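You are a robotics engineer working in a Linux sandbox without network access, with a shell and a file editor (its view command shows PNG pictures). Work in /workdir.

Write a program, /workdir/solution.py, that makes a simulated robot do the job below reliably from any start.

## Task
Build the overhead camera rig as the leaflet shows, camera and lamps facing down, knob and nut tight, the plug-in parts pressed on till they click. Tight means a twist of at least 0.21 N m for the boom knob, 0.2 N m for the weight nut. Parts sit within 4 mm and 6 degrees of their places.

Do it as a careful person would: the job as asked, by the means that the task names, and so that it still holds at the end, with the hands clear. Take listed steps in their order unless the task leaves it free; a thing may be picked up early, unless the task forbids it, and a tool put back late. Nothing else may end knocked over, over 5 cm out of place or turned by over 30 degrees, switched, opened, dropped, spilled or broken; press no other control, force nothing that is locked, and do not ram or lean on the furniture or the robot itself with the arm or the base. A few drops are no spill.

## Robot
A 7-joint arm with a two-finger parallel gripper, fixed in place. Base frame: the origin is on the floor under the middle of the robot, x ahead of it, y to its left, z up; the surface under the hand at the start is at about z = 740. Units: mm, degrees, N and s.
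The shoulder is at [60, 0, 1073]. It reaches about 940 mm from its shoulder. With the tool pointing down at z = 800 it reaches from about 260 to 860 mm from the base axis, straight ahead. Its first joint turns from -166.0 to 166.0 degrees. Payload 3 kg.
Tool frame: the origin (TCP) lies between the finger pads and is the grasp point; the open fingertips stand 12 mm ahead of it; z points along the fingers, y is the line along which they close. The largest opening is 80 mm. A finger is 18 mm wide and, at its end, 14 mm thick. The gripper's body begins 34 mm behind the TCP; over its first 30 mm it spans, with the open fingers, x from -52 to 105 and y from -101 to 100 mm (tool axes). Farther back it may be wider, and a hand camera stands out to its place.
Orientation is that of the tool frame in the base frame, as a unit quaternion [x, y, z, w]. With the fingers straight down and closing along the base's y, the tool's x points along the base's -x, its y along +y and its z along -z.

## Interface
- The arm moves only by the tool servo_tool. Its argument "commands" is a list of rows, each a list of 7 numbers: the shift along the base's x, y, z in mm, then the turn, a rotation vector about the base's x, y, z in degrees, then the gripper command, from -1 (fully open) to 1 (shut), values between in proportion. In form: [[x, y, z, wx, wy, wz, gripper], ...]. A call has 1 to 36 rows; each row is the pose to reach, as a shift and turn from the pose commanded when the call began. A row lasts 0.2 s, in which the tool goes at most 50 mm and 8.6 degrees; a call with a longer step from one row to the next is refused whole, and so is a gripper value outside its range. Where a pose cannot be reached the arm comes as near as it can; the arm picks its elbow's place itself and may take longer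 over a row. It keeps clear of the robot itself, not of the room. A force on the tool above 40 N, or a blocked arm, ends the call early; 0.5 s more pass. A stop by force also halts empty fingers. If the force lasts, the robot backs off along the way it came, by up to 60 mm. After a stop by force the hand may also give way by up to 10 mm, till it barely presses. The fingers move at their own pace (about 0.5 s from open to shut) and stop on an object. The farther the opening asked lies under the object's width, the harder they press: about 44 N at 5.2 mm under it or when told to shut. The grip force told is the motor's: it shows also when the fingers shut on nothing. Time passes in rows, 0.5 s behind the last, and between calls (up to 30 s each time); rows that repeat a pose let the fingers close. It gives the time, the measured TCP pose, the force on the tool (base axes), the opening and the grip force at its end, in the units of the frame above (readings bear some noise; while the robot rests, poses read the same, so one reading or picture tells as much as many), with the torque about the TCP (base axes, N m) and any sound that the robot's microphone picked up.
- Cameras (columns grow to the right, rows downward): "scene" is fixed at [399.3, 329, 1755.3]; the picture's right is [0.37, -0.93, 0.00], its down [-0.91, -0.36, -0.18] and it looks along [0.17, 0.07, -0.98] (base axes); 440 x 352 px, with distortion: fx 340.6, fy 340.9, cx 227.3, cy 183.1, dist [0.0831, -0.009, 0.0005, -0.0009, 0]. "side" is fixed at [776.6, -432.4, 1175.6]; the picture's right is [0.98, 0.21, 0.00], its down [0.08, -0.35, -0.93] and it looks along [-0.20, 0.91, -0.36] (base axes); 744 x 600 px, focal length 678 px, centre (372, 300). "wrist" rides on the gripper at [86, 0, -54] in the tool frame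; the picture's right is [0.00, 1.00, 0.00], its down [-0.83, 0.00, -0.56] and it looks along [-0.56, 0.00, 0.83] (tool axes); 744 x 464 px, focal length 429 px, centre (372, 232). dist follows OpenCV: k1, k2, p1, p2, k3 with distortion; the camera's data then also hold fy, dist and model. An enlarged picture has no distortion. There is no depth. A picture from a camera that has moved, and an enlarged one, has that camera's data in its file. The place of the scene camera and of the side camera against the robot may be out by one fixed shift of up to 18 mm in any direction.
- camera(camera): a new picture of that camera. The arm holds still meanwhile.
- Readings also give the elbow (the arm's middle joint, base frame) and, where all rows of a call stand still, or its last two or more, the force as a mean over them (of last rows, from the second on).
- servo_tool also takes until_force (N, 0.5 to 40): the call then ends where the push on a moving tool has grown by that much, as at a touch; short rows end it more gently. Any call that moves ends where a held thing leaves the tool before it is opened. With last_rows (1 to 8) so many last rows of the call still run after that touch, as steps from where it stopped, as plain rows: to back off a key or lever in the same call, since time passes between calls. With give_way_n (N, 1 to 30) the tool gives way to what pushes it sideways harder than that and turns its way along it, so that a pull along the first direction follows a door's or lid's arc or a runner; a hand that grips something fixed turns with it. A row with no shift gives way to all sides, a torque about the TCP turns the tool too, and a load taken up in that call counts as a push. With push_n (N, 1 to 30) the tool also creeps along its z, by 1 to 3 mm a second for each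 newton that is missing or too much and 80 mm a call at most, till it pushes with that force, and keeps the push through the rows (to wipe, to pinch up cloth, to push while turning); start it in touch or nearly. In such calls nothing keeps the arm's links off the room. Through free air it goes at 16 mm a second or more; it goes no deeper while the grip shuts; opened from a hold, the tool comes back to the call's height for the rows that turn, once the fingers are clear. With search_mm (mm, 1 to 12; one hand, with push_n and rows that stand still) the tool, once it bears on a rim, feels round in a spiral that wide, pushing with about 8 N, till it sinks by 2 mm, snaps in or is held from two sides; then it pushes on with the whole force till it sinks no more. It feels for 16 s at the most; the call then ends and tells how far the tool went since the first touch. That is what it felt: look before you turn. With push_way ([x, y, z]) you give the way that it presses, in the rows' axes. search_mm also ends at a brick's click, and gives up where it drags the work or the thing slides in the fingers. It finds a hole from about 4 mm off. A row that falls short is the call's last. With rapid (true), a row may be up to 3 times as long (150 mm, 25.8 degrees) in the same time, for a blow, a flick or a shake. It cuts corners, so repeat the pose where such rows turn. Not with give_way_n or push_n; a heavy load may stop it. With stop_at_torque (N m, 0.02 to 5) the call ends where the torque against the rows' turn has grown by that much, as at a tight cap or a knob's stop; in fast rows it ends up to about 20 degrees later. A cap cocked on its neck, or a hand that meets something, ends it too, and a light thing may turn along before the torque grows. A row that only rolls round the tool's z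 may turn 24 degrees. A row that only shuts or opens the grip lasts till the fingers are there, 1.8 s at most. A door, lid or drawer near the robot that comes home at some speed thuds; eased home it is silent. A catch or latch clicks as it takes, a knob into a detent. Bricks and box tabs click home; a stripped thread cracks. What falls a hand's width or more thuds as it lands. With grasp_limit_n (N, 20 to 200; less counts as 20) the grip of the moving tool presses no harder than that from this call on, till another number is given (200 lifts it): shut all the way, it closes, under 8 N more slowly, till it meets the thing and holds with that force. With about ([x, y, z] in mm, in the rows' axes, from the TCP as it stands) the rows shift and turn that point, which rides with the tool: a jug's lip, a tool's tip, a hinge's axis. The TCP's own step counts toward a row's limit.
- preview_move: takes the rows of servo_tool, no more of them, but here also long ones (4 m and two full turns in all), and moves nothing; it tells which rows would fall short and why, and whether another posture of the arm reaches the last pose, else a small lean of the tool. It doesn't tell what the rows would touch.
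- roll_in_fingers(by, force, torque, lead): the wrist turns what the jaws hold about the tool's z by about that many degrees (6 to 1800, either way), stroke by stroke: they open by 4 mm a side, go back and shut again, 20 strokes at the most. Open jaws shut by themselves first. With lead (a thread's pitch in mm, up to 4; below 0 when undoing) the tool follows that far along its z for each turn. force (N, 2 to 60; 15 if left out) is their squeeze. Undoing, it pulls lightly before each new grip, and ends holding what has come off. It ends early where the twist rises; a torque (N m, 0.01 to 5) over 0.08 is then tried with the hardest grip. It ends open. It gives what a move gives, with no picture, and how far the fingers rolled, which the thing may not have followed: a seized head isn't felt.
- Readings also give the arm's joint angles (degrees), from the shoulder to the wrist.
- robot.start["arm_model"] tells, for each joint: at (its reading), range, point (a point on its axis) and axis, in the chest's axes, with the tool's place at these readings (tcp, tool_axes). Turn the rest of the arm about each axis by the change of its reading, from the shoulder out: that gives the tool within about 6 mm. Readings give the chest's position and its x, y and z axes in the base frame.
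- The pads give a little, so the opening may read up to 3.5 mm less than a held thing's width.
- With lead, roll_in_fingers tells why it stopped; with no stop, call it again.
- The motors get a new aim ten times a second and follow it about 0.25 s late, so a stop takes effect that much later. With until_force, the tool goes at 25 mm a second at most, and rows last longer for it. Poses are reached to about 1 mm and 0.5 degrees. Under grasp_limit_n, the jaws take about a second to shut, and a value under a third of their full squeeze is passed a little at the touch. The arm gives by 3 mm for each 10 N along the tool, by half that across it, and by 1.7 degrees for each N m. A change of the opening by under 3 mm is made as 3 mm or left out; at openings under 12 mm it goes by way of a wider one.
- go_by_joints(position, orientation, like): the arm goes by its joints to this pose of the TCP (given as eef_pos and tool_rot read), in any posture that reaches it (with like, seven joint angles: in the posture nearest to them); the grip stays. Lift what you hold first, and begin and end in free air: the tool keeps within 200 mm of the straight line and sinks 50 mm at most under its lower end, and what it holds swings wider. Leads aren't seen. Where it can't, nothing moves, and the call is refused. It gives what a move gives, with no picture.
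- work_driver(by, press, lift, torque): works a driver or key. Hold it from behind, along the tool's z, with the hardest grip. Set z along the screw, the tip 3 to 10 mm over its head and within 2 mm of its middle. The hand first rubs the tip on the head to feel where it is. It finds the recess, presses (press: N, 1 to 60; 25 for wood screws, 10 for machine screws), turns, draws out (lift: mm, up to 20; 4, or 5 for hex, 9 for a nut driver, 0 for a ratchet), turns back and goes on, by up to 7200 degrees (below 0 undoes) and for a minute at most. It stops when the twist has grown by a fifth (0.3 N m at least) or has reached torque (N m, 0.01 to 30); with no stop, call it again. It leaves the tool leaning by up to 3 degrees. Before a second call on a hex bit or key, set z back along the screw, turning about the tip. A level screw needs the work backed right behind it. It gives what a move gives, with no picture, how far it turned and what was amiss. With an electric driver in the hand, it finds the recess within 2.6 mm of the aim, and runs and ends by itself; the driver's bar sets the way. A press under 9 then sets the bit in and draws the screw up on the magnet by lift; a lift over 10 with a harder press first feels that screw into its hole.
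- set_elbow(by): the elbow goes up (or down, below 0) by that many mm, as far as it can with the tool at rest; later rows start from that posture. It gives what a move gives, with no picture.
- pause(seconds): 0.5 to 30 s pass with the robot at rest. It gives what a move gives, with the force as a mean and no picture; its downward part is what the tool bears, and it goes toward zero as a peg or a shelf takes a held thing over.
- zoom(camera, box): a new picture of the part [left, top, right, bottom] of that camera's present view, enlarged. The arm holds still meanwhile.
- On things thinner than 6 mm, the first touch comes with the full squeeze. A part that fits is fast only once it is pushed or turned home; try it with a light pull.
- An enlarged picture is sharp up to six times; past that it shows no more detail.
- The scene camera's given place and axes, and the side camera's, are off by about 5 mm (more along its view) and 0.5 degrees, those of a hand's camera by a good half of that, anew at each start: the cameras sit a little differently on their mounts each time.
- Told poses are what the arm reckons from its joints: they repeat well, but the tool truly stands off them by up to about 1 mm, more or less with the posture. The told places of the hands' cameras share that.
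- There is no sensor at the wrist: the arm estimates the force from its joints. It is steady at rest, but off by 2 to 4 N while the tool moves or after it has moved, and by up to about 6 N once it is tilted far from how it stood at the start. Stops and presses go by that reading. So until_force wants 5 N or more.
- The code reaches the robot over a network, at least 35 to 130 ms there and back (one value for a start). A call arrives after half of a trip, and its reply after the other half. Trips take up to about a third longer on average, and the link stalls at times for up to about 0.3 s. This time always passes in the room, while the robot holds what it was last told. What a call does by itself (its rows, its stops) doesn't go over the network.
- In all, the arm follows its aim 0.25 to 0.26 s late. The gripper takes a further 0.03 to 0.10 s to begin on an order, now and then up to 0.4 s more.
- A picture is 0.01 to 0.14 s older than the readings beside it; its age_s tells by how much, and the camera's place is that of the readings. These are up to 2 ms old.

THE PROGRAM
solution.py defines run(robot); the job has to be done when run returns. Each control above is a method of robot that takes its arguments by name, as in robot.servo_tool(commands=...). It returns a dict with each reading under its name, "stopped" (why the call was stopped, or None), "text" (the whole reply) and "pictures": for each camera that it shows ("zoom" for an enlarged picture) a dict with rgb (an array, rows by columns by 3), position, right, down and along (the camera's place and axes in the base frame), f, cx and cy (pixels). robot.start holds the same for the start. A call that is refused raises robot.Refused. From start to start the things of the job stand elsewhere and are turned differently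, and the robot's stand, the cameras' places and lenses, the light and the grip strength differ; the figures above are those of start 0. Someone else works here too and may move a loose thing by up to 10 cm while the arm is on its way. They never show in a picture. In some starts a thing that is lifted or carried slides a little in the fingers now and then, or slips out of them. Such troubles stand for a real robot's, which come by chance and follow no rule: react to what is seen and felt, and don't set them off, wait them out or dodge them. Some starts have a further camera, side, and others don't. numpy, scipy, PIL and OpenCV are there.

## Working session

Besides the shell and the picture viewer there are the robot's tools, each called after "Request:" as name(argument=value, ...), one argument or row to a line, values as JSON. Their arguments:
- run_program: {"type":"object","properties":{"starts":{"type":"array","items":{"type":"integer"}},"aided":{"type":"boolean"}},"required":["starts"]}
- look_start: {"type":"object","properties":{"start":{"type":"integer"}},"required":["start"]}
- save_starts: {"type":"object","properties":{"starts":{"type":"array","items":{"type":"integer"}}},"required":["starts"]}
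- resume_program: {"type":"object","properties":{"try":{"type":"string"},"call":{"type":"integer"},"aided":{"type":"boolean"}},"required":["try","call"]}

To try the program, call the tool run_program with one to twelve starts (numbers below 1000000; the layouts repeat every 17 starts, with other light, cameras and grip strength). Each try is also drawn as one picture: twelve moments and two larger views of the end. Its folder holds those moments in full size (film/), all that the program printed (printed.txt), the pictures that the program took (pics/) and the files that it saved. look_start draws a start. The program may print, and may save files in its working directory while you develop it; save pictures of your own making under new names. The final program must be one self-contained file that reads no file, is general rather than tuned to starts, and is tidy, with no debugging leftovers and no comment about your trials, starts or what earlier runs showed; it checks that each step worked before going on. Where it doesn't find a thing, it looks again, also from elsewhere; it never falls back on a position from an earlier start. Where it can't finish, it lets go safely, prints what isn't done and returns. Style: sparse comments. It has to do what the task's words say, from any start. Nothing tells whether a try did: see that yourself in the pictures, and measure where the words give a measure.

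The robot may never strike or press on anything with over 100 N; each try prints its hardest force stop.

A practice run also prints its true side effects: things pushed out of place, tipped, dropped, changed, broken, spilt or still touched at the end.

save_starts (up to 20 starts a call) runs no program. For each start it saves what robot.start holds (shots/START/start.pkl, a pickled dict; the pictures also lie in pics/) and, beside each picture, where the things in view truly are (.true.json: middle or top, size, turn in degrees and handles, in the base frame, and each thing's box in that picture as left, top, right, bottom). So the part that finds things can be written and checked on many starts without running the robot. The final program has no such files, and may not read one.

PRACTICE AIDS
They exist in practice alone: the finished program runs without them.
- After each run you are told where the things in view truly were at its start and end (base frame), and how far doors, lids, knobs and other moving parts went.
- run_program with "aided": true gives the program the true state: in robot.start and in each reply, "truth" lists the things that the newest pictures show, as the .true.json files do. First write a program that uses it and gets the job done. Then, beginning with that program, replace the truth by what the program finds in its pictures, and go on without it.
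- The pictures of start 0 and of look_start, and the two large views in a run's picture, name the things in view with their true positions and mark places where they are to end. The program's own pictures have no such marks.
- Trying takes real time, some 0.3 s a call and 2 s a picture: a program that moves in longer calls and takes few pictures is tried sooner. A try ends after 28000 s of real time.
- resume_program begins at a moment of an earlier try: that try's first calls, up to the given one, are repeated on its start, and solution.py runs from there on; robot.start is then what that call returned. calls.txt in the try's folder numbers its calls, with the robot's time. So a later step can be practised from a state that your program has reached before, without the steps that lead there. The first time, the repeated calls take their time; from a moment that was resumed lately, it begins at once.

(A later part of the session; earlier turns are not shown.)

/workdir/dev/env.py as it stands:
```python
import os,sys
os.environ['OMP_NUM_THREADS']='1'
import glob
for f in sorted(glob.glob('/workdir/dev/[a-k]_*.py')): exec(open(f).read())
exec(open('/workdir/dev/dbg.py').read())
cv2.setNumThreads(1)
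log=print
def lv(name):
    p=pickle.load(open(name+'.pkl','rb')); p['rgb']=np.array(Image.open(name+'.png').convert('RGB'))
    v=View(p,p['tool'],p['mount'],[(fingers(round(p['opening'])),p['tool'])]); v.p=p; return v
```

Request:
run_program(
  starts=[103,105,106,107,109,110,111,112,114,115,117,118],
)

```text
start 103: the program ran to its end; ended at 1434 s after 783 calls; force stops 0; side effects: none; picture: runs/025_start103/film.png
truly, at the start (base frame, mm): rig base middle [646.0, 520.0, 761.0], turned 152.0 degrees; boom arm middle [822.0, 324.0, 768.0], turned -44.0 degrees; counterweight middle [432.0, 587.0, 745.0], turned -31.0 degrees; counterweight middle [448.0, 473.0, 745.0], turned -50.0 degrees; counterweight middle [374.0, 450.0, 745.0], turned -141.0 degrees; small camera middle [502.0, 247.0, 761.0], turned -83.0 degrees; puck lamp middle [382.0, 543.0, 755.0], turned -32.0 degrees; puck lamp middle [582.0, 647.0, 755.0], turned 13.0 degrees; thick pole middle [348.0, 351.0, 753.0], turned -34.0 degrees; thin pole middle [499.0, 565.0, 796.0], turned -51.0 degrees; boom knob middle [762.0, 174.0, 749.0], turned 107.0 degrees; weight nut middle [687.0, 184.0, 748.0], turned -127.0 degrees; camera battery middle [535.0, 333.0, 749.0], turned 133.0 degrees; plug-in microphone middle [659.0, 63.0, 750.0], turned -88.0 degrees; foam windshield middle [797.0, 131.0, 755.0], turned -125.0 degrees
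truly, at the end (base frame, mm): rig base middle [691.0, -66.0, 761.0], turned 118.0 degrees; boom arm middle [672.0, -29.0, 953.0], turned 117.0 degrees; counterweight middle [723.0, -128.0, 964.0], turned -50.0 degrees; counterweight middle [722.0, -128.0, 944.0], turned -69.0 degrees; counterweight middle [723.0, -128.0, 954.0], turned -160.0 degrees; small camera middle [629.0, 53.0, 938.0], turned -63.0 degrees; puck lamp middle [574.0, 26.0, 938.0], turned -5.0 degrees; puck lamp middle [685.0, 82.0, 938.0], turned 145.0 degrees; thick pole middle [691.0, -66.0, 813.0], turned -62.0 degrees; thin pole middle [691.0, -66.0, 902.0], turned 28.0 degrees; boom knob middle [691.0, -66.0, 954.0], turned -85.0 degrees; weight nut middle [723.0, -128.0, 978.0], turned 39.0 degrees; camera battery middle [629.0, 53.0, 965.0], turned 117.0 degrees; plug-in microphone middle [663.0, -11.0, 963.0], turned -44.0 degrees; foam windshield middle [663.0, -11.0, 984.0], turned 140.0 degrees
The rig is built.

start 105: the program ran to its end; ended at 1384 s after 741 calls; force stops 0; side effects: none; picture: runs/025_start105/film.png
truly, at the start (base frame, mm): rig base middle [626.0, -246.0, 761.0], turned -91.0 degrees; boom arm middle [769.0, -401.0, 768.0], turned -95.0 degrees; counterweight middle [603.0, -93.0, 745.0], turned 91.0 degrees; counterweight middle [735.0, -71.0, 745.0], turned 127.0 degrees; counterweight middle [571.0, 20.0, 745.0], turned -162.0 degrees; small camera middle [519.0, -104.0, 761.0], turned -7.0 degrees; puck lamp middle [622.0, 99.0, 755.0], turned 118.0 degrees; puck lamp middle [691.0, 48.0, 755.0], turned 97.0 degrees; thick pole middle [760.0, -161.0, 753.0], turned 177.0 degrees; thin pole middle [804.0, 0.0, 796.0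], turned -124.0 degrees; boom knob middle [513.0, -483.0, 749.0], turned 175.0 degrees; weight nut middle [590.0, -37.0, 748.0], turned -160.0 degrees; camera battery middle [585.0, -389.0, 749.0], turned 13.0 degrees; plug-in microphone middle [453.0, -289.0, 750.0], turned -168.0 degrees; foam windshield middle [605.0, -532.0, 755.0], turned 61.0 degrees
truly, at the end (base frame, mm): rig base middle [625.0, -247.0, 761.0], turned -92.0 degrees; boom arm middle [667.0, -247.0, 953.0], turned -1.0 degrees; counterweight middle [555.0, -245.0, 944.0], turned -9.0 degrees; counterweight middle [556.0, -245.0, 954.0], turned 51.0 degrees; counterweight middle [556.0, -245.0, 964.0], turned -149.0 degrees; small camera middle [760.0, -249.0, 938.0], turned -2.0 degrees; puck lamp middle [759.0, -311.0, 938.0], turned -93.0 degrees; puck lamp middle [762.0, -188.0, 938.0], turned -160.0 degrees; thick pole middle [625.0, -247.0, 813.0], turned -91.0 degrees; thin pole middle [626.0, -247.0, 902.0], turned 89.0 degrees; boom knob middle [626.0, -247.0, 954.0], turned -152.0 degrees; weight nut middle [555.0, -244.0, 978.0], turned -70.0 degrees; camera battery middle [760.0, -249.0, 965.0], turned -2.0 degrees; plug-in microphone middle [687.0, -248.0, 963.0], turned -91.0 degrees; foam windshield middle [687.0, -248.0, 984.0], turned 13.0 degrees
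The rig is built.

start 106: the program ran to its end; ended at 1760 s after 813 calls; force stops 0; side effects: none; picture: runs/025_start106/film.png
truly, at the start (base frame, mm): rig base middle [626.0, -128.0, 761.0], turned -91.0 degrees; boom arm middle [766.0, -260.0, 768.0], turned -91.0 degrees; counterweight middle [462.0, -72.0, 745.0], turned 123.0 degrees; counterweight middle [454.0, 23.0, 745.0], turned -17.0 degrees; counterweight middle [610.0, 7.0, 745.0], turned -135.0 degrees; small camera middle [670.0, -476.0, 761.0], turned 96.0 degrees; puck lamp middle [536.0, 62.0, 755.0], turned -100.0 degrees; puck lamp middle [699.0, 125.0, 755.0], turned -5.0 degrees; thick pole middle [415.0, 126.0, 753.0], turned -44.0 degrees; thin pole middle [619.0, 130.0, 796.0], turned -63.0 degrees; boom knob middle [493.0, -142.0, 749.0], turned 93.0 degrees; weight nut middle [777.0, -50.0, 748.0], turned -4.0 degrees; camera battery middle [589.0, -246.0, 749.0], turned 80.0 degrees; plug-in microphone middle [558.0, -392.0, 750.0], turned 135.0 degrees; foam windshield middle [834.0, -425.0, 755.0], turned -26.0 degrees
truly, at the end (base frame, mm): rig base middle [626.0, -128.0, 761.0], turned -91.0 degrees; boom arm middle [668.0, -128.0, 953.0], turned -1.0 degrees; counterweight middle [556.0, -126.0, 954.0], turned -72.0 degrees; counterweight middle [556.0, -126.0, 964.0], turned -6.0 degrees; counterweight middle [556.0, -126.0, 944.0], turned 73.0 degrees; small camera middle [762.0, -131.0, 939.0], turned 179.0 degrees; puck lamp middle [761.0, -68.0, 938.0], turned -131.0 degrees; puck lamp middle [759.0, -192.0, 938.0], turned 84.0 degrees; thick pole middle [626.0, -128.0, 813.0], turned -91.0 degrees; thin pole middle [626.0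, -128.0, 902.0], turned 179.0 degrees; boom knob middle [626.0, -128.0, 954.0], turned -135.0 degrees; weight nut middle [556.0, -126.0, 978.0], turned -171.0 degrees; camera battery middle [762.0, -131.0, 965.0], turned 179.0 degrees; plug-in microphone middle [688.0, -129.0, 963.0], turned -90.0 degrees; foam windshield middle [688.0, -129.0, 984.0], turned -133.0 degrees
The rig is built.

start 107: the program ran to its end; ended at 1363 s after 741 calls; force stops 0; side effects: none; picture: runs/025_start107/film.png
truly, at the start (base frame, mm): rig base middle [765.0, -23.0, 761.0], turned -68.0 degrees; boom arm middle [755.0, -262.0, 768.0], turned -90.0 degrees; counterweight middle [618.0, 19.0, 745.0], turned -132.0 degrees; counterweight middle [364.0, 44.0, 745.0], turned 17.0 degrees; counterweight middle [553.0, 98.0, 745.0], turned 92.0 degrees; small camera middle [584.0, -72.0, 761.0], turned 129.0 degrees; puck lamp middle [713.0, 179.0, 755.0], turned -27.0 degrees; puck lamp middle [835.0, 138.0, 755.0], turned -173.0 degrees; thick pole middle [531.0, 219.0, 753.0], turned -164.0 degrees; thin pole middle [705.0, 116.0, 796.0], turned -69.0 degrees; boom knob middle [541.0, -235.0, 749.0], turned 119.0 degrees; weight nut middle [640.0, 108.0, 748.0], turned 91.0 degrees; camera battery middle [516.0, -374.0, 749.0], turned -178.0 degrees; plug-in microphone middle [460.0, -83.0, 750.0], turned 51.0 degrees; foam windshield middle [662.0, -491.0, 755.0], turned -147.0 degrees; corn cob round middle [596.0, -577.0, 759.0], turned -90.0 degrees
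truly, at the end (base frame, mm): rig base middle [764.0, -22.0, 761.0], turned -68.0 degrees; boom arm middle [780.0, -61.0, 953.0], turned -68.0 degrees; counterweight middle [738.0, 42.0, 944.0], turned 113.0 degrees; counterweight middle [738.0, 42.0, 964.0], turned -171.0 degrees; counterweight middle [738.0, 42.0, 954.0], turned 173.0 degrees; small camera middle [815.0, -148.0, 938.0], turned 112.0 degrees; puck lamp middle [756.0, -171.0, 938.0], turned -35.0 degrees; puck lamp middle [871.0, -125.0, 938.0], turned -135.0 degrees; thick pole middle [764.0, -23.0, 813.0], turned -158.0 degrees; thin pole middle [764.0, -23.0, 902.0], turned -68.0 degrees; boom knob middle [764.0, -23.0, 954.0], turned 90.0 degrees; weight nut middle [738.0, 42.0, 978.0], turned 70.0 degrees; camera battery middle [815.0, -148.0, 965.0], turned 111.0 degrees; plug-in microphone middle [787.0, -80.0, 963.0], turned -143.0 degrees; foam windshield middle [787.0, -80.0, 984.0], turned -47.0 degrees
The rig is built.

start 109: the program ran to its end; ended at 595 s after 331 calls; force stops 0; side effects: none; picture: runs/025_start109/film.png
truly, at the start (base frame, mm): rig base middle [588.0, 286.0, 761.0], turned 51.0 degrees; boom arm middle [810.0, 354.0, 768.0], turned -47.0 degrees; counterweight middle [418.0, 192.0, 745.0], turned 39.0 degrees; counterweight middle [483.0, 384.0, 745.0], turned 114.0 degrees; counterweight middle [671.0, 472.0, 745.0], turned 4.0 degrees; small camera middle [845.0, 37.0, 761.0], turned -11.0 degrees; puck lamp middle [417.0, 558.0, 755.0], turned -48.0 degrees; puck lamp middle [394.0, 490.0, 755.0], turned -163.0 degrees; thick pole middle [583.0, 539.0, 753.0], turned -164.0 degrees; thin pole middle [474.0, 587.0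, 796.0], turned -76.0 degrees; boom knob middle [926.0, 167.0, 749.0], turned 86.0 degrees; weight nut middle [324.0, 358.0, 748.0], turned -71.0 degrees; camera battery middle [800.0, 162.0, 749.0], turned -172.0 degrees; plug-in microphone middle [607.0, 111.0, 750.0], turned -90.0 degrees; foam windshield middle [647.0, 194.0, 755.0], turned -68.0 degrees
truly, at the end (base frame, mm): rig base middle [588.0, 286.0, 761.0], turned 51.0 degrees; boom arm middle [580.0, 13.0, 783.0], turned 134.0 degrees; counterweight middle [418.0, 192.0, 745.0], turned 39.0 degrees; counterweight middle [483.0, 384.0, 745.0], turned 114.0 degrees; counterweight middle [671.0, 472.0, 745.0], turned 4.0 degrees; small camera middle [845.0, 37.0, 761.0], turned -11.0 degrees; puck lamp middle [417.0, 558.0, 755.0], turned -48.0 degrees; puck lamp middle [394.0, 490.0, 755.0], turned -163.0 degrees; thick pole middle [588.0, 286.0, 813.0], turned -40.0 degrees; thin pole middle [588.0, 286.0, 902.0], turned -40.0 degrees; boom knob middle [653.0, -47.0, 749.0], turned -124.0 degrees; weight nut middle [324.0, 358.0, 748.0], turned -71.0 degrees; camera battery middle [794.0, 140.0, 749.0], turned -148.0 degrees; plug-in microphone middle [562.0, 112.0, 750.0], turned 0.0 degrees; foam windshield middle [596.0, 184.0, 755.0], turned -67.0 degrees
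Stopped: the boom does not go in.
Not done: boom, boom knob, counterweight, counterweight, counterweight, weight nut, camera, battery, lamp, lamp, microphone, windshield

start 110: the program ran to its end; ended at 92 s after 34 calls; force stops 0; side effects: none; picture: runs/025_start110/film.png
truly, at the start (base frame, mm): rig base middle [292.0, -610.0, 761.0], turned -135.0 degrees; boom arm middle [297.0, -801.0, 768.0], turned -134.0 degrees; counterweight middle [415.0, -490.0, 745.0], turned -156.0 degrees; counterweight middle [503.0, -648.0, 745.0], turned -9.0 degrees; counterweight middle [250.0, -417.0, 745.0], turned -41.0 degrees; small camera middle [90.0, -652.0, 761.0], turned 148.0 degrees; puck lamp middle [531.0, -424.0, 755.0], turned 161.0 degrees; puck lamp middle [524.0, -556.0, 755.0], turned 19.0 degrees; thick pole middle [473.0, -703.0, 753.0], turned -152.0 degrees; thin pole middle [593.0, -469.0, 796.0], turned -105.0 degrees; boom knob middle [149.0, -715.0, 749.0], turned -127.0 degrees; weight nut middle [632.0, -576.0, 748.0], turned -29.0 degrees; camera battery middle [92.0, -780.0, 749.0], turned -145.0 degrees; plug-in microphone middle [219.0, -686.0, 750.0], turned -28.0 degrees; foam windshield middle [-9.0, -753.0, 755.0], turned 117.0 degrees
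truly, at the end (base frame, mm): rig base middle [292.0, -610.0, 761.0], turned -135.0 degrees; boom arm middle [297.0, -801.0, 768.0], turned -134.0 degrees; counterweight middle [415.0, -490.0, 745.0], turned -156.0 degrees; counterweight middle [503.0, -648.0, 745.0], turned -9.0 degrees; counterweight middle [250.0, -417.0, 745.0], turned -41.0 degrees; small camera middle [90.0, -652.0, 761.0], turned 148.0 degrees; puck lamp middle [531.0, -424.0, 755.0], turned 161.0 degrees; puck lamp middle [524.0, -556.0, 755.0], turned 19.0 degrees; thick pole middle [473.0, -703.0, 753.0], turned -152.0 degrees; thin pole middle [593.0, -469.0, 796.0], turned -105.0 degrees; boom knob middle [149.0, -715.0, 749.0], turned -127.0 degrees; weight nut middle [632.0, -576.0, 748.0], turned -29.0 degrees; camera battery middle [92.0, -780.0, 749.0], turned -145.0 degrees; plug-in microphone middle [219.0, -686.0, 750.0], turned -28.0 degrees; foam windshield middle [-9.0, -753.0, 755.0], turned 117.0 degrees
Stopped: the hand can't get at the thick pole.
Not done: thick pole, thin pole, boom, boom knob, counterweight, counterweight, counterweight, weight nut, camera, battery, lamp, lamp, microphone, windshield

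start 111: the program ran to its end; ended at 1543 s after 808 calls; force stops 0; side effects: none; picture: runs/025_start111/film.png
truly, at the start (base frame, mm): rig base middle [861.0, -19.0, 761.0], turned 91.0 degrees; boom arm middle [848.0, -234.0, 768.0], turned -86.0 degrees; counterweight middle [649.0, 11.0, 745.0], turned -132.0 degrees; counterweight middle [672.0, -106.0, 745.0], turned -178.0 degrees; counterweight middle [541.0, 93.0, 745.0], turned -21.0 degrees; small camera middle [626.0, -204.0, 761.0], turned -98.0 degrees; puck lamp middle [655.0, 144.0, 755.0], turned 130.0 degrees; puck lamp middle [521.0, -187.0, 755.0], turned 13.0 degrees; thick pole middle [747.0, 133.0, 753.0], turned -93.0 degrees; thin pole middle [810.0, 82.0, 796.0], turned -100.0 degrees; boom knob middle [626.0, -442.0, 749.0], turned -34.0 degrees; weight nut middle [871.0, 147.0, 748.0], turned -90.0 degrees; camera battery middle [558.0, -320.0, 749.0], turned -78.0 degrees; plug-in microphone middle [738.0, -508.0, 750.0], turned 92.0 degrees; foam windshield middle [683.0, -305.0, 755.0], turned 43.0 degrees
truly, at the end (base frame, mm): rig base middle [456.0, -392.0, 761.0], turned -165.0 degrees; boom arm middle [467.0, -432.0, 953.0], turned -75.0 degrees; counterweight middle [437.0, -324.0, 954.0], turned -178.0 degrees; counterweight middle [438.0, -324.0, 944.0], turned 77.0 degrees; counterweight middle [437.0, -324.0, 964.0], turned -67.0 degrees; small camera middle [490.0, -522.0, 938.0], turned -75.0 degrees; puck lamp middle [432.0, -538.0, 938.0], turned -154.0 degrees; puck lamp middle [550.0, -506.0, 938.0], turned -1.0 degrees; thick pole middle [456.0, -392.0, 813.0], turned -75.0 degrees; thin pole middle [456.0, -392.0, 902.0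], turned -165.0 degrees; boom knob middle [456.0, -392.0, 954.0], turned 149.0 degrees; weight nut middle [437.0, -324.0, 978.0], turned -171.0 degrees; camera battery middle [490.0, -522.0, 965.0], turned 105.0 degrees; plug-in microphone middle [472.0, -452.0, 963.0], turned -150.0 degrees; foam windshield middle [472.0, -452.0, 984.0], turned 88.0 degrees
The rig is built.

start 112: the program ran to its end; ended at 579 s after 247 calls; force stops 0; side effects: none; picture: runs/025_start112/film.png
truly, at the start (base frame, mm): rig base middle [648.0, -225.0, 761.0], turned -93.0 degrees; boom arm middle [612.0, -396.0, 768.0], turned 178.0 degrees; counterweight middle [635.0, 36.0, 745.0], turned 35.0 degrees; counterweight middle [618.0, -48.0, 745.0], turned 162.0 degrees; counterweight middle [829.0, -366.0, 745.0], turned 8.0 degrees; small camera middle [533.0, -101.0, 761.0], turned -4.0 degrees; puck lamp middle [778.0, 65.0, 755.0], turned 2.0 degrees; puck lamp middle [790.0, -139.0, 755.0], turned -42.0 degrees; thick pole middle [719.0, -61.0, 753.0], turned 171.0 degrees; thin pole middle [833.0, -19.0, 796.0], turned -67.0 degrees; boom knob middle [700.0, -568.0, 749.0], turned 141.0 degrees; weight nut middle [540.0, -5.0, 748.0], turned 138.0 degrees; camera battery middle [517.0, -165.0, 749.0], turned 37.0 degrees; plug-in microphone middle [775.0, -442.0, 750.0], turned 46.0 degrees; foam windshield middle [567.0, -522.0, 755.0], turned -4.0 degrees
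truly, at the end (base frame, mm): rig base middle [648.0, -225.0, 761.0], turned -93.0 degrees; boom arm middle [612.0, -396.0, 768.0], turned 178.0 degrees; counterweight middle [635.0, 36.0, 745.0], turned 35.0 degrees; counterweight middle [618.0, -48.0, 745.0], turned 162.0 degrees; counterweight middle [829.0, -366.0, 745.0], turned 8.0 degrees; small camera middle [533.0, -101.0, 761.0], turned -4.0 degrees; puck lamp middle [778.0, 65.0, 755.0], turned 2.0 degrees; puck lamp middle [790.0, -139.0, 755.0], turned -42.0 degrees; thick pole middle [719.0, -61.0, 753.0], turned 171.0 degrees; thin pole middle [833.0, -19.0, 796.0], turned -67.0 degrees; boom knob middle [396.0, -498.0, 749.0], turned -52.0 degrees; weight nut middle [540.0, -5.0, 748.0], turned 138.0 degrees; camera battery middle [517.0, -165.0, 749.0], turned 37.0 degrees; plug-in microphone middle [775.0, -442.0, 750.0], turned 46.0 degrees; foam windshield middle [567.0, -522.0, 755.0], turned -4.0 degrees
Stopped: the counterweight does not get to its place.
Not done: thick pole, thin pole, boom, boom knob, counterweight, counterweight, counterweight, weight nut, camera, battery, lamp, lamp, microphone, windshield

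start 114: the program ran to its end; ended at 1478 s after 790 calls; force stops 0; side effects: none; picture: runs/025_start114/film.png
truly, at the start (base frame, mm): rig base middle [545.0, 402.0, 761.0], turned -42.0 degrees; boom arm middle [717.0, 449.0, 768.0], turned -48.0 degrees; counterweight middle [397.0, 354.0, 745.0], turned 98.0 degrees; counterweight middle [485.0, 235.0, 745.0], turned 22.0 degrees; counterweight middle [589.0, 249.0, 745.0], turned 17.0 degrees; small camera middle [726.0, 123.0, 761.0], turned 164.0 degrees; puck lamp middle [377.0, 611.0, 755.0], turned -160.0 degrees; puck lamp middle [433.0, 792.0, 755.0], turned -70.0 degrees; thick pole middle [522.0, 666.0, 753.0], turned 46.0 degrees; thin pole middle [369.0, 693.0, 796.0], turned -35.0 degrees; boom knob middle [614.0, 603.0, 749.0], turned 98.0 degrees; weight nut middle [650.0, 279.0, 748.0], turned -79.0 degrees; camera battery middle [498.0, 548.0, 749.0], turned 134.0 degrees; plug-in microphone middle [396.0, 194.0, 750.0], turned 13.0 degrees; foam windshield middle [629.0, 202.0, 755.0], turned 176.0 degrees
truly, at the end (base frame, mm): rig base middle [545.0, 402.0, 761.0], turned -42.0 degrees; boom arm middle [573.0, 433.0, 953.0], turned 48.0 degrees; counterweight middle [498.0, 350.0, 964.0], turned -3.0 degrees; counterweight middle [498.0, 350.0, 954.0], turned -51.0 degrees; counterweight middle [498.0, 350.0, 944.0], turned -101.0 degrees; small camera middle [634.0, 502.0, 938.0], turned 48.0 degrees; puck lamp middle [589.0, 543.0, 938.0], turned 142.0 degrees; puck lamp middle [681.0, 459.0, 938.0], turned -6.0 degrees; thick pole middle [545.0, 402.0, 813.0], turned -42.0 degrees; thin pole middle [545.0, 402.0, 902.0], turned 138.0 degrees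; boom knob middle [545.0, 402.0, 954.0], turned -94.0 degrees; weight nut middle [498.0, 350.0, 978.0], turned 4.0 degrees; camera battery middle [634.0, 502.0, 965.0], turned -133.0 degrees; plug-in microphone middle [586.0, 448.0, 963.0], turned -41.0 degrees; foam windshield middle [586.0, 448.0, 984.0], turned 14.0 degrees
The rig is built.

start 115: the program ran to its end; ended at 1465 s after 775 calls; force stops 0; side effects: none; picture: runs/025_start115/film.png
truly, at the start (base frame, mm): rig base middle [638.0, -225.0, 761.0], turned -90.0 degrees; boom arm middle [758.0, -352.0, 768.0], turned -90.0 degrees; counterweight middle [757.0, -169.0, 745.0], turned -93.0 degrees; counterweight middle [819.0, 18.0, 745.0], turned -26.0 degrees; counterweight middle [451.0, 68.0, 745.0], turned -114.0 degrees; small camera middle [465.0, -254.0, 761.0], turned 164.0 degrees; puck lamp middle [690.0, -87.0, 755.0], turned -112.0 degrees; puck lamp middle [433.0, -174.0, 755.0], turned -28.0 degrees; thick pole middle [675.0, 41.0, 753.0], turned 135.0 degrees; thin pole middle [756.0, 44.0, 796.0], turned -92.0 degrees; boom knob middle [561.0, -356.0, 749.0], turned 12.0 degrees; weight nut middle [594.0, -94.0, 748.0], turned 121.0 degrees; camera battery middle [544.0, -93.0, 749.0], turned 101.0 degrees; plug-in microphone middle [703.0, -593.0, 750.0], turned 135.0 degrees; foam windshield middle [491.0, -179.0, 755.0], turned 172.0 degrees
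truly, at the end (base frame, mm): rig base middle [637.0, -225.0, 761.0], turned -90.0 degrees; boom arm middle [679.0, -225.0, 953.0], turned 0.0 degrees; counterweight middle [567.0, -225.0, 944.0], turned 102.0 degrees; counterweight middle [567.0, -225.0, 954.0], turned -10.0 degrees; counterweight middle [567.0, -225.0, 964.0], turned 171.0 degrees; small camera middle [772.0, -224.0, 938.0], turned -180.0 degrees; puck lamp middle [771.0, -162.0, 938.0], turned -143.0 degrees; puck lamp middle [772.0, -287.0, 938.0], turned -73.0 degrees; thick pole middle [637.0, -225.0, 813.0], turned -90.0 degrees; thin pole middle [637.0, -225.0, 902.0], turned -90.0 degrees; boom knob middle [637.0, -225.0, 954.0], turned 89.0 degrees; weight nut middle [567.0, -225.0, 978.0], turned 114.0 degrees; camera battery middle [772.0, -224.0, 965.0], turned 180.0 degrees; plug-in microphone middle [699.0, -225.0, 963.0], turned -95.0 degrees; foam windshield middle [699.0, -225.0, 984.0], turned -111.0 degrees
The rig is built.

start 117: the program ran to its end; ended at 1547 s after 815 calls; force stops 0; side effects: none; picture: runs/025_start117/film.png
truly, at the start (base frame, mm): rig base middle [638.0, -75.0, 761.0], turned -90.0 degrees; boom arm middle [758.0, -202.0, 768.0], turned -90.0 degrees; counterweight middle [567.0, 40.0, 745.0], turned 58.0 degrees; counterweight middle [490.0, 60.0, 745.0], turned -79.0 degrees; counterweight middle [790.0, 50.0, 745.0], turned -165.0 degrees; small camera middle [451.0, -163.0, 761.0], turned -74.0 degrees; puck lamp middle [604.0, 132.0, 755.0], turned -33.0 degrees; puck lamp middle [738.0, 147.0, 755.0], turned -34.0 degrees; thick pole middle [702.0, 24.0, 753.0], turned 131.0 degrees; thin pole middle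 [687.0, 248.0, 796.0], turned -92.0 degrees; boom knob middle [690.0, -420.0, 749.0], turned 9.0 degrees; weight nut middle [533.0, -145.0, 748.0], turned 105.0 degrees; camera battery middle [476.0, -31.0, 749.0], turned 53.0 degrees; plug-in microphone middle [586.0, -257.0, 750.0], turned -34.0 degrees; foam windshield middle [792.0, -361.0, 755.0], turned -7.0 degrees; corn cob round middle [596.0, -527.0, 759.0], turned -90.0 degrees
truly, at the end (base frame, mm): rig base middle [638.0, -75.0, 761.0], turned -90.0 degrees; boom arm middle [680.0, -74.0, 953.0], turned 1.0 degrees; counterweight middle [568.0, -75.0, 944.0], turned -105.0 degrees; counterweight middle [568.0, -75.0, 964.0], turned -63.0 degrees; counterweight middle [568.0, -75.0, 954.0], turned -150.0 degrees; small camera middle [773.0, -73.0, 938.0], turned -180.0 degrees; puck lamp middle [772.0, -12.0, 938.0], turned 103.0 degrees; puck lamp middle [773.0, -135.0, 938.0], turned -154.0 degrees; thick pole middle [638.0, -75.0, 813.0], turned -90.0 degrees; thin pole middle [638.0, -75.0, 902.0], turned 91.0 degrees; boom knob middle [638.0, -75.0, 954.0], turned -16.0 degrees; weight nut middle [568.0, -75.0, 978.0], turned -56.0 degrees; camera battery middle [773.0, -73.0, 965.0], turned -179.0 degrees; plug-in microphone middle [700.0, -74.0, 963.0], turned -39.0 degrees; foam windshield middle [700.0, -74.0, 984.0], turned 11.0 degrees
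The rig is built.

start 118: the program ran to its end; ended at 1549 s after 824 calls; force stops 0; side effects: none; picture: runs/025_start118/film.png
truly, at the start (base frame, mm): rig base middle [575.0, 398.0, 761.0], turned -45.0 degrees; boom arm middle [746.0, 410.0, 768.0], turned -45.0 degrees; counterweight middle [262.0, 340.0, 745.0], turned 138.0 degrees; counterweight middle [560.0, 530.0, 745.0], turned -44.0 degrees; counterweight middle [382.0, 476.0, 745.0], turned -179.0 degrees; small camera middle [515.0, 281.0, 761.0], turned 43.0 degrees; puck lamp middle [440.0, 668.0, 755.0], turned 176.0 degrees; puck lamp middle [345.0, 541.0, 755.0], turned 87.0 degrees; thick pole middle [617.0, 618.0, 753.0], turned 3.0 degrees; thin pole middle [490.0, 601.0, 796.0], turned -75.0 degrees; boom knob middle [582.0, 252.0, 749.0], turned -178.0 degrees; weight nut middle [457.0, 558.0, 748.0], turned -5.0 degrees; camera battery middle [563.0, 108.0, 749.0], turned -125.0 degrees; plug-in microphone middle [648.0, 263.0, 750.0], turned 152.0 degrees; foam windshield middle [745.0, 126.0, 755.0], turned -129.0 degrees
truly, at the end (base frame, mm): rig base middle [575.0, 399.0, 761.0], turned -46.0 degrees; boom arm middle [606.0, 428.0, 953.0], turned 43.0 degrees; counterweight middle [524.0, 351.0, 964.0], turned 32.0 degrees; counterweight middle [525.0, 351.0, 944.0], turned 150.0 degrees; counterweight middle [524.0, 351.0, 954.0], turned -138.0 degrees; small camera middle [673.0, 493.0, 938.0], turned 43.0 degrees; puck lamp middle [715.0, 446.0, 938.0], turned 100.0 degrees; puck lamp middle [630.0, 536.0, 938.0], turned 25.0 degrees; thick pole middle [575.0, 399.0, 813.0], turned -47.0 degrees; thin pole middle [575.0, 399.0, 902.0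], turned -47.0 degrees; boom knob middle [575.0, 399.0, 954.0], turned 19.0 degrees; weight nut middle [524.0, 351.0, 978.0], turned -105.0 degrees; camera battery middle [673.0, 493.0, 965.0], turned -137.0 degrees; plug-in microphone middle [620.0, 442.0, 963.0], turned -59.0 degrees; foam windshield middle [620.0, 442.0, 984.0], turned 92.0 degrees
The rig is built.
```

```bash
cd /workdir; cat lg.sh sm.sh; for s in 110 112; do echo == $s; cut -c1-150 runs/025_start$s/log.txt | grep -v "gauge\|track" | head -48; done
```

```text
d=$(ls -d runs/*_start$1 | tail -1); sed -e 's/np.float64(\([^)]*\))/\1/g' -e 's/  */ /g' $d/log.txt | grep -v -E "${2:-identify|calibration}" | cut -c1-${3:-130}
# notable log lines of a run: sh sm.sh RUN [max lines a start]
for d in runs/$1_start*; do echo "== $d $(tail -1 $d/log.txt)"; sed -e 's/np.float64(\([^)]*\))/\1/g' -e 's/  */ /g' $d/log.txt | grep -E 'TROUBLE|aside|gone|thud|crack|sank|Error|site|travel off|judge.*False' | grep -v 'reply.*twist' | cut -c1-100 | awk '{k=$2 $3 $4 $5} n[k]++<2' | head -${2:-9}; done
== 110
21|5 identify base [np.float64(0.63), np.float64(0.19), np.float64(0.17)]
39|9 calibration 10 [-0.2 -2.  -2.2 -0.  -0.  -0.1 -1.2 -1.7  0.8] 0.40880268537406994
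39|9 calibration 9 [ 0.1  0.1 -0.2  0.  -0.  -0.  -0.1 -0.1  0.4] 0.361032477956142
39|9 identify boom [np.float64(0.63), np.float64(0.21), np.float64(0.2)]
39|9 identify thick pole [np.float64(0.64), np.float64(0.64), np.float64(0.19)]
39|9 identify camera [np.float64(0.64), np.float64(0.23), np.float64(0.18)]
39|9 identify boom knob [np.float64(0.75)]
39|9 identify battery [np.float64(0.65)]
39|9 identify windshield [np.float64(0.78)]
39|9 identify counterweight [np.float64(0.8), np.float64(0.78), np.float64(0.74), np.float64(0.38), np.float64(0.29)]
39|9 identify lamp [np.float64(0.66), np.float64(0.65), np.float64(0.24), np.float64(0.19)]
39|9 identify weight nut [np.float64(0.64)]
39|9 identify microphone [np.float64(0.7), np.float64(0.26), np.float64(0.25)]
39|9 identify thin pole [np.float64(0.69), np.float64(0.26), np.float64(0.17)]
56|9 table 740.2 [0.7 0.6 2.3] stopped in row 15: the force on the tool changed by as much as was asked; the commanded pose now lies on the row's line
58|9 calibration 9 [ 0.1 -0.  -0.6  0.  -0.  -0.  -0.1 -0.1  0.8] 0.3684416960624211
58|9 calibration 9 [ 0.  -0.  -0.1 -0.   0.  -0.  -0.1 -0.   0.4] 0.36688678078385445
58|9 site 14.8 [ 292.8 -609.6  739.8] [ 0.7 -0.7 -0. ] 0.0 ['thick pole']
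58|9 TROUBLE the hand can't get at the thick pole [ 113. -480.  792.] 0.0 30.2
58|9 TROUBLE the hand can't get at the thick pole [ 113. -480.  792.] 0.0 30.2
58|9 TROUBLE the hand can't get at the thick pole [ 113. -480.  792.] 0.0 30.2
58|9 TROUBLE the hand can't get at the thick pole [ 113. -480.  792.] 0.0 30.2
58|9 TROUBLE the hand can't get at the thick pole [ 113. -480.  792.] 0.0 30.2
58|9 TROUBLE the hand can't get at the thick pole [ 113. -480.  792.] 0.0 30.2
58|9 TROUBLE the hand can't get at the thick pole [ 113. -480.  792.] 0.0 30.2
58|9 TROUBLE the hand can't get at the thick pole [ 113. -480.  792.] 0.0 30.2
58|9 TROUBLE the hand can't get at the thick pole [ 113. -480.  792.] 0.0 30.2
92|10 END cpu 66
== 112
20|5 identify base [np.float64(0.6)]
37|9 calibration 8 [-0.7 -3.1  0.2 -0.1 -0.3 -0.3  0.7 -2.4  0.4] 0.3367538610994202
37|9 calibration 8 [ 0.1 -0.4  0.2 -0.  -0.  -0.1 -0.1 -0.1  0. ] 0.23596146766278872
37|9 identify boom [np.float64(0.7), np.float64(0.25), np.float64(0.15)]
37|9 identify thick pole [np.float64(0.74), np.float64(0.74)]
37|9 identify camera [np.float64(0.59), np.float64(0.14), np.float64(0.14)]
37|9 identify boom knob [np.float64(0.82)]
37|9 identify battery [np.float64(0.74)]
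37|9 identify windshield [np.float64(0.83)]
37|9 identify counterweight [np.float64(0.83), np.float64(0.83), np.float64(0.77), np.float64(0.41), np.float64(0.32)]
37|9 identify lamp [np.float64(0.69), np.float64(0.66), np.float64(0.22), np.float64(0.2)]
37|9 identify weight nut [np.float64(0.75)]
37|9 identify microphone [np.float64(0.58), np.float64(0.25), np.float64(0.22)]
37|9 identify thin pole [np.float64(0.69), np.float64(0.22), np.float64(0.2)]
56|9 table 740.6 [ 1.6 -0.4  0.7] stopped in row 16: the force on the tool changed by as much as was asked; the commanded pose now lies on the row's l
57|9 calibration 8 [ 0.1 -0.1 -0.1 -0.  -0.  -0.   0.  -0.  -0.1] 0.22138021101428576
57|9 calibration 8 [ 0. -0. -0. -0. -0. -0. -0. -0. -0.] 0.22339851370805744
57|9 site 13.0 [ 649.3 -224.9  740.6] [-0.1 -1.  -0. ] 0.0 ['boom knob', 'counterweight', 'microphone']
57|9 aside boom knob [ 397.  -498.9  740.6] 1 [3.9, 3.4]
94|10 examine boom knob 0.95 0.72 [47.] [0.6 0. ]
100|11 examine boom knob 0.89 0.73 [102.] [0.1 0. ]
107|11 grip boom knob 33 31.6 40.2 [ 1.1 -2.   3.6]
132|13 press 5 [-2.2  1.6  5.8] [ 0.4 -0.2 -0.4] 
136|14 examine boom knob 0.94 0.72 [46.] [0.8 0. ]
136|14 shove counterweight [-43.8 -10.3   0. ] 45
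171|16 identify counterweight [np.float64(0.82), np.float64(0.34), np.float64(0.33), np.float64(0.27), np.float64(0.25)]
171|16 shove counterweight [-45.   0.   0.] 50
205|18 identify counterweight [np.float64(0.81), np.float64(0.35), np.float64(0.31), np.float64(0.25), np.float64(0.23)]
205|18 shove counterweight [-44.8  -3.7   0. ] 50
239|20 identify counterweight [np.float64(0.81), np.float64(0.33), np.float64(0.32), np.float64(0.32), np.float64(0.26)]
239|20 shove counterweight [-44.6   6.2   0. ] 45
275|21 travel off [1.5 0.4] [-30.8  51.9   0.   54.1  -4.4  76.3 -63.2] [-30.6  51.6  -0.   54.7  -4.6  76.  -63. ]
276|22 identify counterweight [np.float64(0.82), np.float64(0.34), np.float64(0.33), np.float64(0.25), np.float64(0.24)]
276|22 shove counterweight [-43.1  13.    0. ] 45
313|23 travel off [1.8 0.3] [-30.4  51.4   0.3  54.9  -4.8  76.  -63.3] [-30.   50.9  -0.1  55.8  -4.6  75.5 -63. ]
314|24 identify counterweight [np.float64(0.82), np.float64(0.71), np.float64(0.33), np.float64(0.32), np.float64(0.26)]
314|24 shove counterweight [-44.    9.6   0. ] 45
351|26 identify counterweight [np.float64(0.82), np.float64(0.72), np.float64(0.36), np.float64(0.34), np.float64(0.3)]
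351|26 shove counterweight [-44.8   4.4   0. ] 45
388|28 identify counterweight [np.float64(0.81), np.float64(0.58), np.float64(0.33), np.float64(0.25), np.float64(0.22)]
388|28 shove counterweight [-43.5  11.6   0. ] 45
425|30 identify counterweight [np.float64(0.83), np.float64(0.76), np.float64(0.35), np.float64(0.29), np.float64(0.28)]
425|30 shove counterweight [-42.9 -13.6   0. ] 45
460|32 identify counterweight [np.float64(0.82), np.float64(0.33), np.float64(0.31), np.float64(0.27), np.float64(0.25)]
460|32 shove counterweight [-45.    1.2   0. ] 50
497|34 identify counterweight [np.float64(0.81), np.float64(0.65), np.float64(0.32), np.float64(0.25), np.float64(0.24)]
497|34 shove counterweight [-43.6  11.1   0. ] 45
534|36 identify counterweight [np.float64(0.8), np.float64(0.71), np.float64(0.35), np.float64(0.28), np.float64(0.25)]
```

```bash
cd /workdir && cut -c1-150 runs/025_start109/log.txt | grep -v "identify" | tail -n +2 | head -110
```

```text
34|9 calibration 8 [ 0.1 -0.   0.1  0.  -0.  -0.1  0.   0.  -0.3] 0.35614408401866976
52|9 table 740.3 [-0.5  0.1  0.8] stopped in row 13: the force on the tool changed by as much as was asked; the commanded pose now lies on the row's l
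53|9 calibration 8 [-0.  -0.   0.1  0.   0.  -0.   0.   0.  -0.4] 0.36257171030677543
53|9 calibration 8 [-0.   0.  -0.   0.   0.  -0.   0.   0.  -0.2] 0.36225383035668124
53|9 site 11.9 [588.3 286.9 740.5] [-0.7 -0.7 -0. ] 0.0 ['boom knob']
53|9 aside boom knob [651.4 -46.2 740.3] 1 [8.7, 4.8]
92|10 examine boom knob 0.88 0.72 [53.] [0.4 0. ]
98|11 examine boom knob 0.89 0.74 [97.] [0.1 0. ]
106|11 grip boom knob 33 31.2 32.4 [ 1.  -1.2  1.7]
106|12 gauge 0.55 0.86 [-1.6  0.5 -0.5] [-0.1 -2.1  0.1]
124|13 gauge 0.76 0.82 [0.3 0.1 0.1] [-0.   0.1  0. ]
135|13 press 5 [-1.8  0.8  7.6] [ 1.1  0.  -0. ] 
139|14 examine boom knob 0.92 0.76 [51.] [1.8 0. ]
139|14 fetch thick pole [(np.float64(2.6), 15), (np.float64(7.9), 75)] [-1.9  0.  54.5]
147|15 examine thick pole 0.86 0.74 [125.] [0.7 0.3]
154|16 examine thick pole 0.85 0.71 [246.] [0.5 0. ]
162|16 grip thick pole 27 27.0 32.0 [ 0.6 -0.3  1. ]
162|17 gauge 0.9 0.96 [-0.8  0.5  0. ] [-0.   0.1  0.3]
174|20 gauge 0.9 0.96 [-0.5  0.1  0.2] [-0.  -0.3 -0.1]
174|20 track 0.83 [0.3 0.3]
174|20 aim 0.87 [ 0.3 -0.3 -0.7] [ 0.  -0.   1.1]
176|21 gauge 0.88 0.94 [-0.1  0.   0.1] [ 0.  -0.1 -0. ]
190|21 press 8 [-1.  -3.3  8.8] [-0.2 -0.4 -0.6] 
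195|21   reply None snap
195|21 press 31 [-2.8 -3.1 24.2] [-0.4 -0.4 -1.7] snap
205|24 track 0.64 [0.2 1.2]
205|24 aim 0.0 [0. 0. 0.] [0. 0. 0.]
205|24 judge thick pole 0.92 0.54 [ 0.1 -0.1 -0.5] 2.6 True
205|24 fetch thin pole [(np.float64(0.0), 0), (np.float64(0.0), 0)] [ 0.   0.  83.2]
221|25 examine thin pole 0.77 0.96 [104.] [0.7 1.2]
228|26 examine thin pole 0.76 0.92 [205.] [0.1 0.2]
236|26 grip thin pole 23 22.4 31.8 [1.3 0.4 0.6]
236|27 gauge 0.69 0.75 [-0.   0.5 -0.2] [-0.5 -0.3  0.3]
243|30 gauge 0.8 0.86 [ 0.1 -0.  -0.2] [-0.1 -0.1 -0.1]
243|30 track 0.9 [0.6 0.2]
243|30 aim 0.76 [-0.1 -0.1 -0. ] [-0.   0.1 -0.1]
244|31 gauge 0.8 0.86 [ 0.1  0.  -0. ] [ 0.  0. -0.]
255|31 press 8 [-2.  -1.8  9.8] [-0.  -0.2 18.4] 
257|31 press 12 [-2.9 -2.4 13.4] [ 0.1 -0.1 18.3] 
268|31 felt [-1.7  0.1  0. ]
277|31 press 11 [-2.7 -2.9 12.6] [-1.2  0.1  0.8] 
279|31   reply None snap
279|31 press 31 [-5.  -4.7 18.8] [-1.8 -0.3  0. ] snap
289|34 track 0.69 [0.5 0.1]
289|34 aim 0.77 [-0.1 -0.1 -0.4] [ 0.2 -0.1  0.3]
289|34 judge thin pole 0.84 0.98 [0.2 0.  0.4] 0.3 True
289|34 aside boom [572.4 -22.6 740.3] 1 [4.9, 2.5]
300|35 examine boom 0.68 0.74 [233.] [0.4 0.5]
307|36 examine boom 0.66 0.81 [461.] [0.2 0.1]
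315|36 grip boom 43.0 42.6 31.2 [-0.2 -0.8  0.6]
315|37 gauge 0.65 0.71 [-3.   0.6 -0.2] [-0.1 -0.8  0.2]
331|38 gauge 0.22 0.29 [ 0.5 -0.8  2.1] [ 0.6  9.5 -1.5]
336|38 TROUBLE the arm does not reach its aim [560. 125. 772.] 41.4 28.0
350|41 gauge 0.2 0.26 [ 3.9  0.2 -4. ] [-0.2 -8.3  1.7]
350|41 track 0.49 [0.3 1.1]
350|41 track 0.54 [0.1 1.2]
350|41 aim 0.23 [-0.   0.2  0.4] [0.1 0.1 0.3]
353|42 gauge 0.21 0.27 [-0.3  0.4  0.1] [-0.1 -0.8  0.3]
366|42 press 8 [ 0.5 -0.9  0.6] [-0.1 -0.8 -4.6] 
372|42 TROUBLE the boom does not go in [454. 226. 983.] 41.4 28.4
383|45 gauge 0.22 0.28 [-0.1  0.1  0.1] [-0.  -1.2  0.7]
383|45 track 0.49 [0.2 0.3]
383|45 track 0.54 [0.1 0. ]
383|45 aim 0.25 [ 0.1 -0.1  0.3] [0.1 0.  0.5]
388|46 gauge 0.21 0.27 [ 0.2  0.3 -0. ] [-0.  -0.1 -0.2]
402|46 press 8 [-1.4 -0.8  0.2] [ 0.4 -0.  -4.8] 
408|46 TROUBLE the boom does not go in [454. 225. 983.] 41.4 28.2
416|47 gauge 0.18 0.24 [ 0.3  0.1 -0. ] [-0.1  0.3  0.4]
420|47 TROUBLE the arm does not reach its aim [559. 124. 772.] 41.4 27.8
433|50 gauge 0.2 0.26 [1.2 0.6 0.1] [-0.1  8.7 -0.6]
433|50 track 0.5 [0.2 0.1]
433|50 track 0.55 [0.1 0.5]
433|50 aim 0.27 [0.1 0.1 0.4] [0.  0.  1.4]
436|51 gauge 0.19 0.25 [-0.   0.3  0. ] [-0.   0.   0.1]
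450|51 press 8 [-1.2  0.5  0. ] [ 0.  -0.3 -4.4] 
455|51 TROUBLE the boom does not go in [454. 227. 983.] 41.4 28.7
468|54 gauge 0.21 0.27 [-0.   0.5  0.1] [-0.2 -0.3  0.3]
468|54 track 0.49 [0.1 0. ]
468|54 track 0.54 [0.1 0.1]
468|54 aim 0.23 [ 0.1 -0.   0.1] [ 0.  -0.   0.3]
472|55 gauge 0.21 0.27 [ 0.3  0.  -0.1] [ 0.   0.2 -0. ]
485|55 press 8 [0.8 0.2 0.2] [-0.6  0.1 -4.6] 
491|55 TROUBLE the boom does not go in [453. 227. 983.] 41.4 28.3
499|56 gauge 0.18 0.24 [ 0.3  0.2 -0. ] [-0.   0.6  0.2]
504|56 TROUBLE the arm does not reach its aim [558. 125. 771.] 41.4 28.2
517|59 gauge 0.2 0.26 [0.1 0.3 0.4] [-0.1 -0.6  0.1]
517|59 track 0.48 [0.2 2.2]
517|59 track 0.53 [0.2 1. ]
517|59 aim 0.22 [ 0.5  0.3 -0.2] [-0.   0.   0.7]
521|60 gauge 0.19 0.25 [0.2 0.3 0.3] [-0.  -0.8  0.3]
534|60 press 8 [-0.2 -0.7 -0.5] [-0.1 -0.6 -4.2] 
540|60 TROUBLE the boom does not go in [458. 219. 983.] 41.4 28.4
548|63 gauge 0.19 0.25 [0.3 0.3 0.3] [-0.1 -0.8  0.3]
548|63 track 0.48 [0.2 0.6]
548|63 track 0.53 [0.1 0.3]
548|63 aim 0.22 [0.  0.  0.1] [-0.   0.  -0.4]
552|64 gauge 0.21 0.27 [-0.   0.4  0.2] [-0.1 -0.2  0.4]
564|64 press 8 [-1.8 -0.1 -0.8] [ 0.1 -0.2 -4.3] 
570|64 TROUBLE the boom does not go in [459. 217. 984.] 41.4 27.8
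578|65 gauge 0.17 0.23 [-0.   0.3  0.3] [-0.  -0.8  0.1]
595|66 END cpu 49
```

```bash
cd /workdir && python3 dev/show.py 3 1200 109:37,38,41 && cat dev/why.py dev/mkworlds.py
```

```text
__name__='x'; exec(open('/workdir/dev/show.py').read())
import time
def job(s,n):
    v=rv(s,n); J=Builder.__new__(Builder); J.bench=bench_of(v); J.parts=v.parts; J.base=v.parts[0]; J.chain=chain; J.charted=True; J.site=J.base.T; J.whim=0
    for p,f in zip(J.parts,v.p['flags']): p.perched,p.fast,p.tumbled=f
    class A: pass
    J.arm=A(); J.arm.q=v.p['q']; J.arm.tool=v.tool; J.arm.mount=v.mount; J.arm.opening=v.p['opening']; J.arm.load=None
    return J
def why(J,idx,n=6):
    p=J.parts[idx]; a=J.stand(p,[p.T])
    H,W,C,Bg=holds(p.kind); r=a.rough_costs(); least=C+r.min(axis=0); seen=set(); rows=[]
    for i in np.argsort(least):
        if least[i]==np.inf: break
        for j in range(len(a.poses)):
            if (Bg[i],j) in seen or r[j,i]==np.inf: continue
            seen.add((Bg[i],j)); T=a.poses[j]@H[i]; q,st=chain.posture(T)
            if st>60: continue
            balls=chain.forward(q)[1]; R=a.room; h=hand(int(W[i]+8))
            P=apply(inv(T),R.points); out=np.maximum(h.lo-P[:,None],P[:,None]-h.hi).clip(0); D=np.linalg.norm(out,axis=2)-h.margins-R.extra[:,None]; pi,bi=np.unravel_index(D.argmin(),D.shape)
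            ball=(R.tree.query(balls[:,:3])[0]-balls[:,3]-10)
            rows.append((min(D.min(),ball.min(),11-st),f"lean{lean(-T[:3,2]):.0f} w{W[i]} z{T[2,3]-740:.0f} strain{st:.0f} q{q.round()} hand{D.min():.0f}(box{bi} at {R.points[pi].round()}) ball{ball.min():.0f}#{ball.argmin()} st={a.stance(a.poses[j],Load(p.kind,H[i],W[i])) is not None}"))
    print(p.kind.name,p.T[:3,3].round(),'r',np.linalg.norm((p.T[:3,3]-chain.shoulder)[:2]).round(),len(H),len(rows))
    for r in sorted(rows,reverse=True)[:n]: print('  ',r[1])
np.set_printoptions(precision=1,suppress=True,linewidth=200)
__name__='x'; exec(open('/workdir/dev/show.py').read())
np.set_printoptions(precision=0,suppress=True,linewidth=200)
W={}
for d in sorted(glob.glob('/workdir/runs/02[3-9]_start*')):
    s=int(d.split('start')[1])%17
    if s in W or not os.path.exists(d+'/v009.pkl'): continue
    V=[rv(d,k) for k in range(1,6)]; L=layout(s); B=Bench(740,bench_of(V[0]).centre); leaf=find_leaflet(V[2:],740)
    if not leaf: continue
    B.add_leaflet(*leaf); parts=parts_list()
    for t in L:
        p=next(p for p in parts if p.kind is kinds()[t['name']] and p.T is None); U=truepose(t)
        p.T=shifted(U,(740-apply(U,p.kind.shape.corners)[:,2].min())*Z)
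    B.chart(V,[p.item for p in parts]); foot=leaf[0]
    W[s]=dict(centre=B.centre,leaf=leaf,bare=B.bare,clutter=B.clutter,parts=[p.T for p in parts])
    loc=np.array([apply(inv(foot),apply(p.T,p.kind.shape.middle))[:2] for p in parts])
    print(s,'shoulder',apply(inv(foot),chain.shoulder)[:2],'base',loc[0],'boom',loc[3],'min',loc.min(0),'max',loc.max(0), 'boomyaw',rotvec(inv(foot)@parts[3].T)[2].round())
pickle.dump(W,open('/workdir/dev/worlds.pkl','wb'))
```

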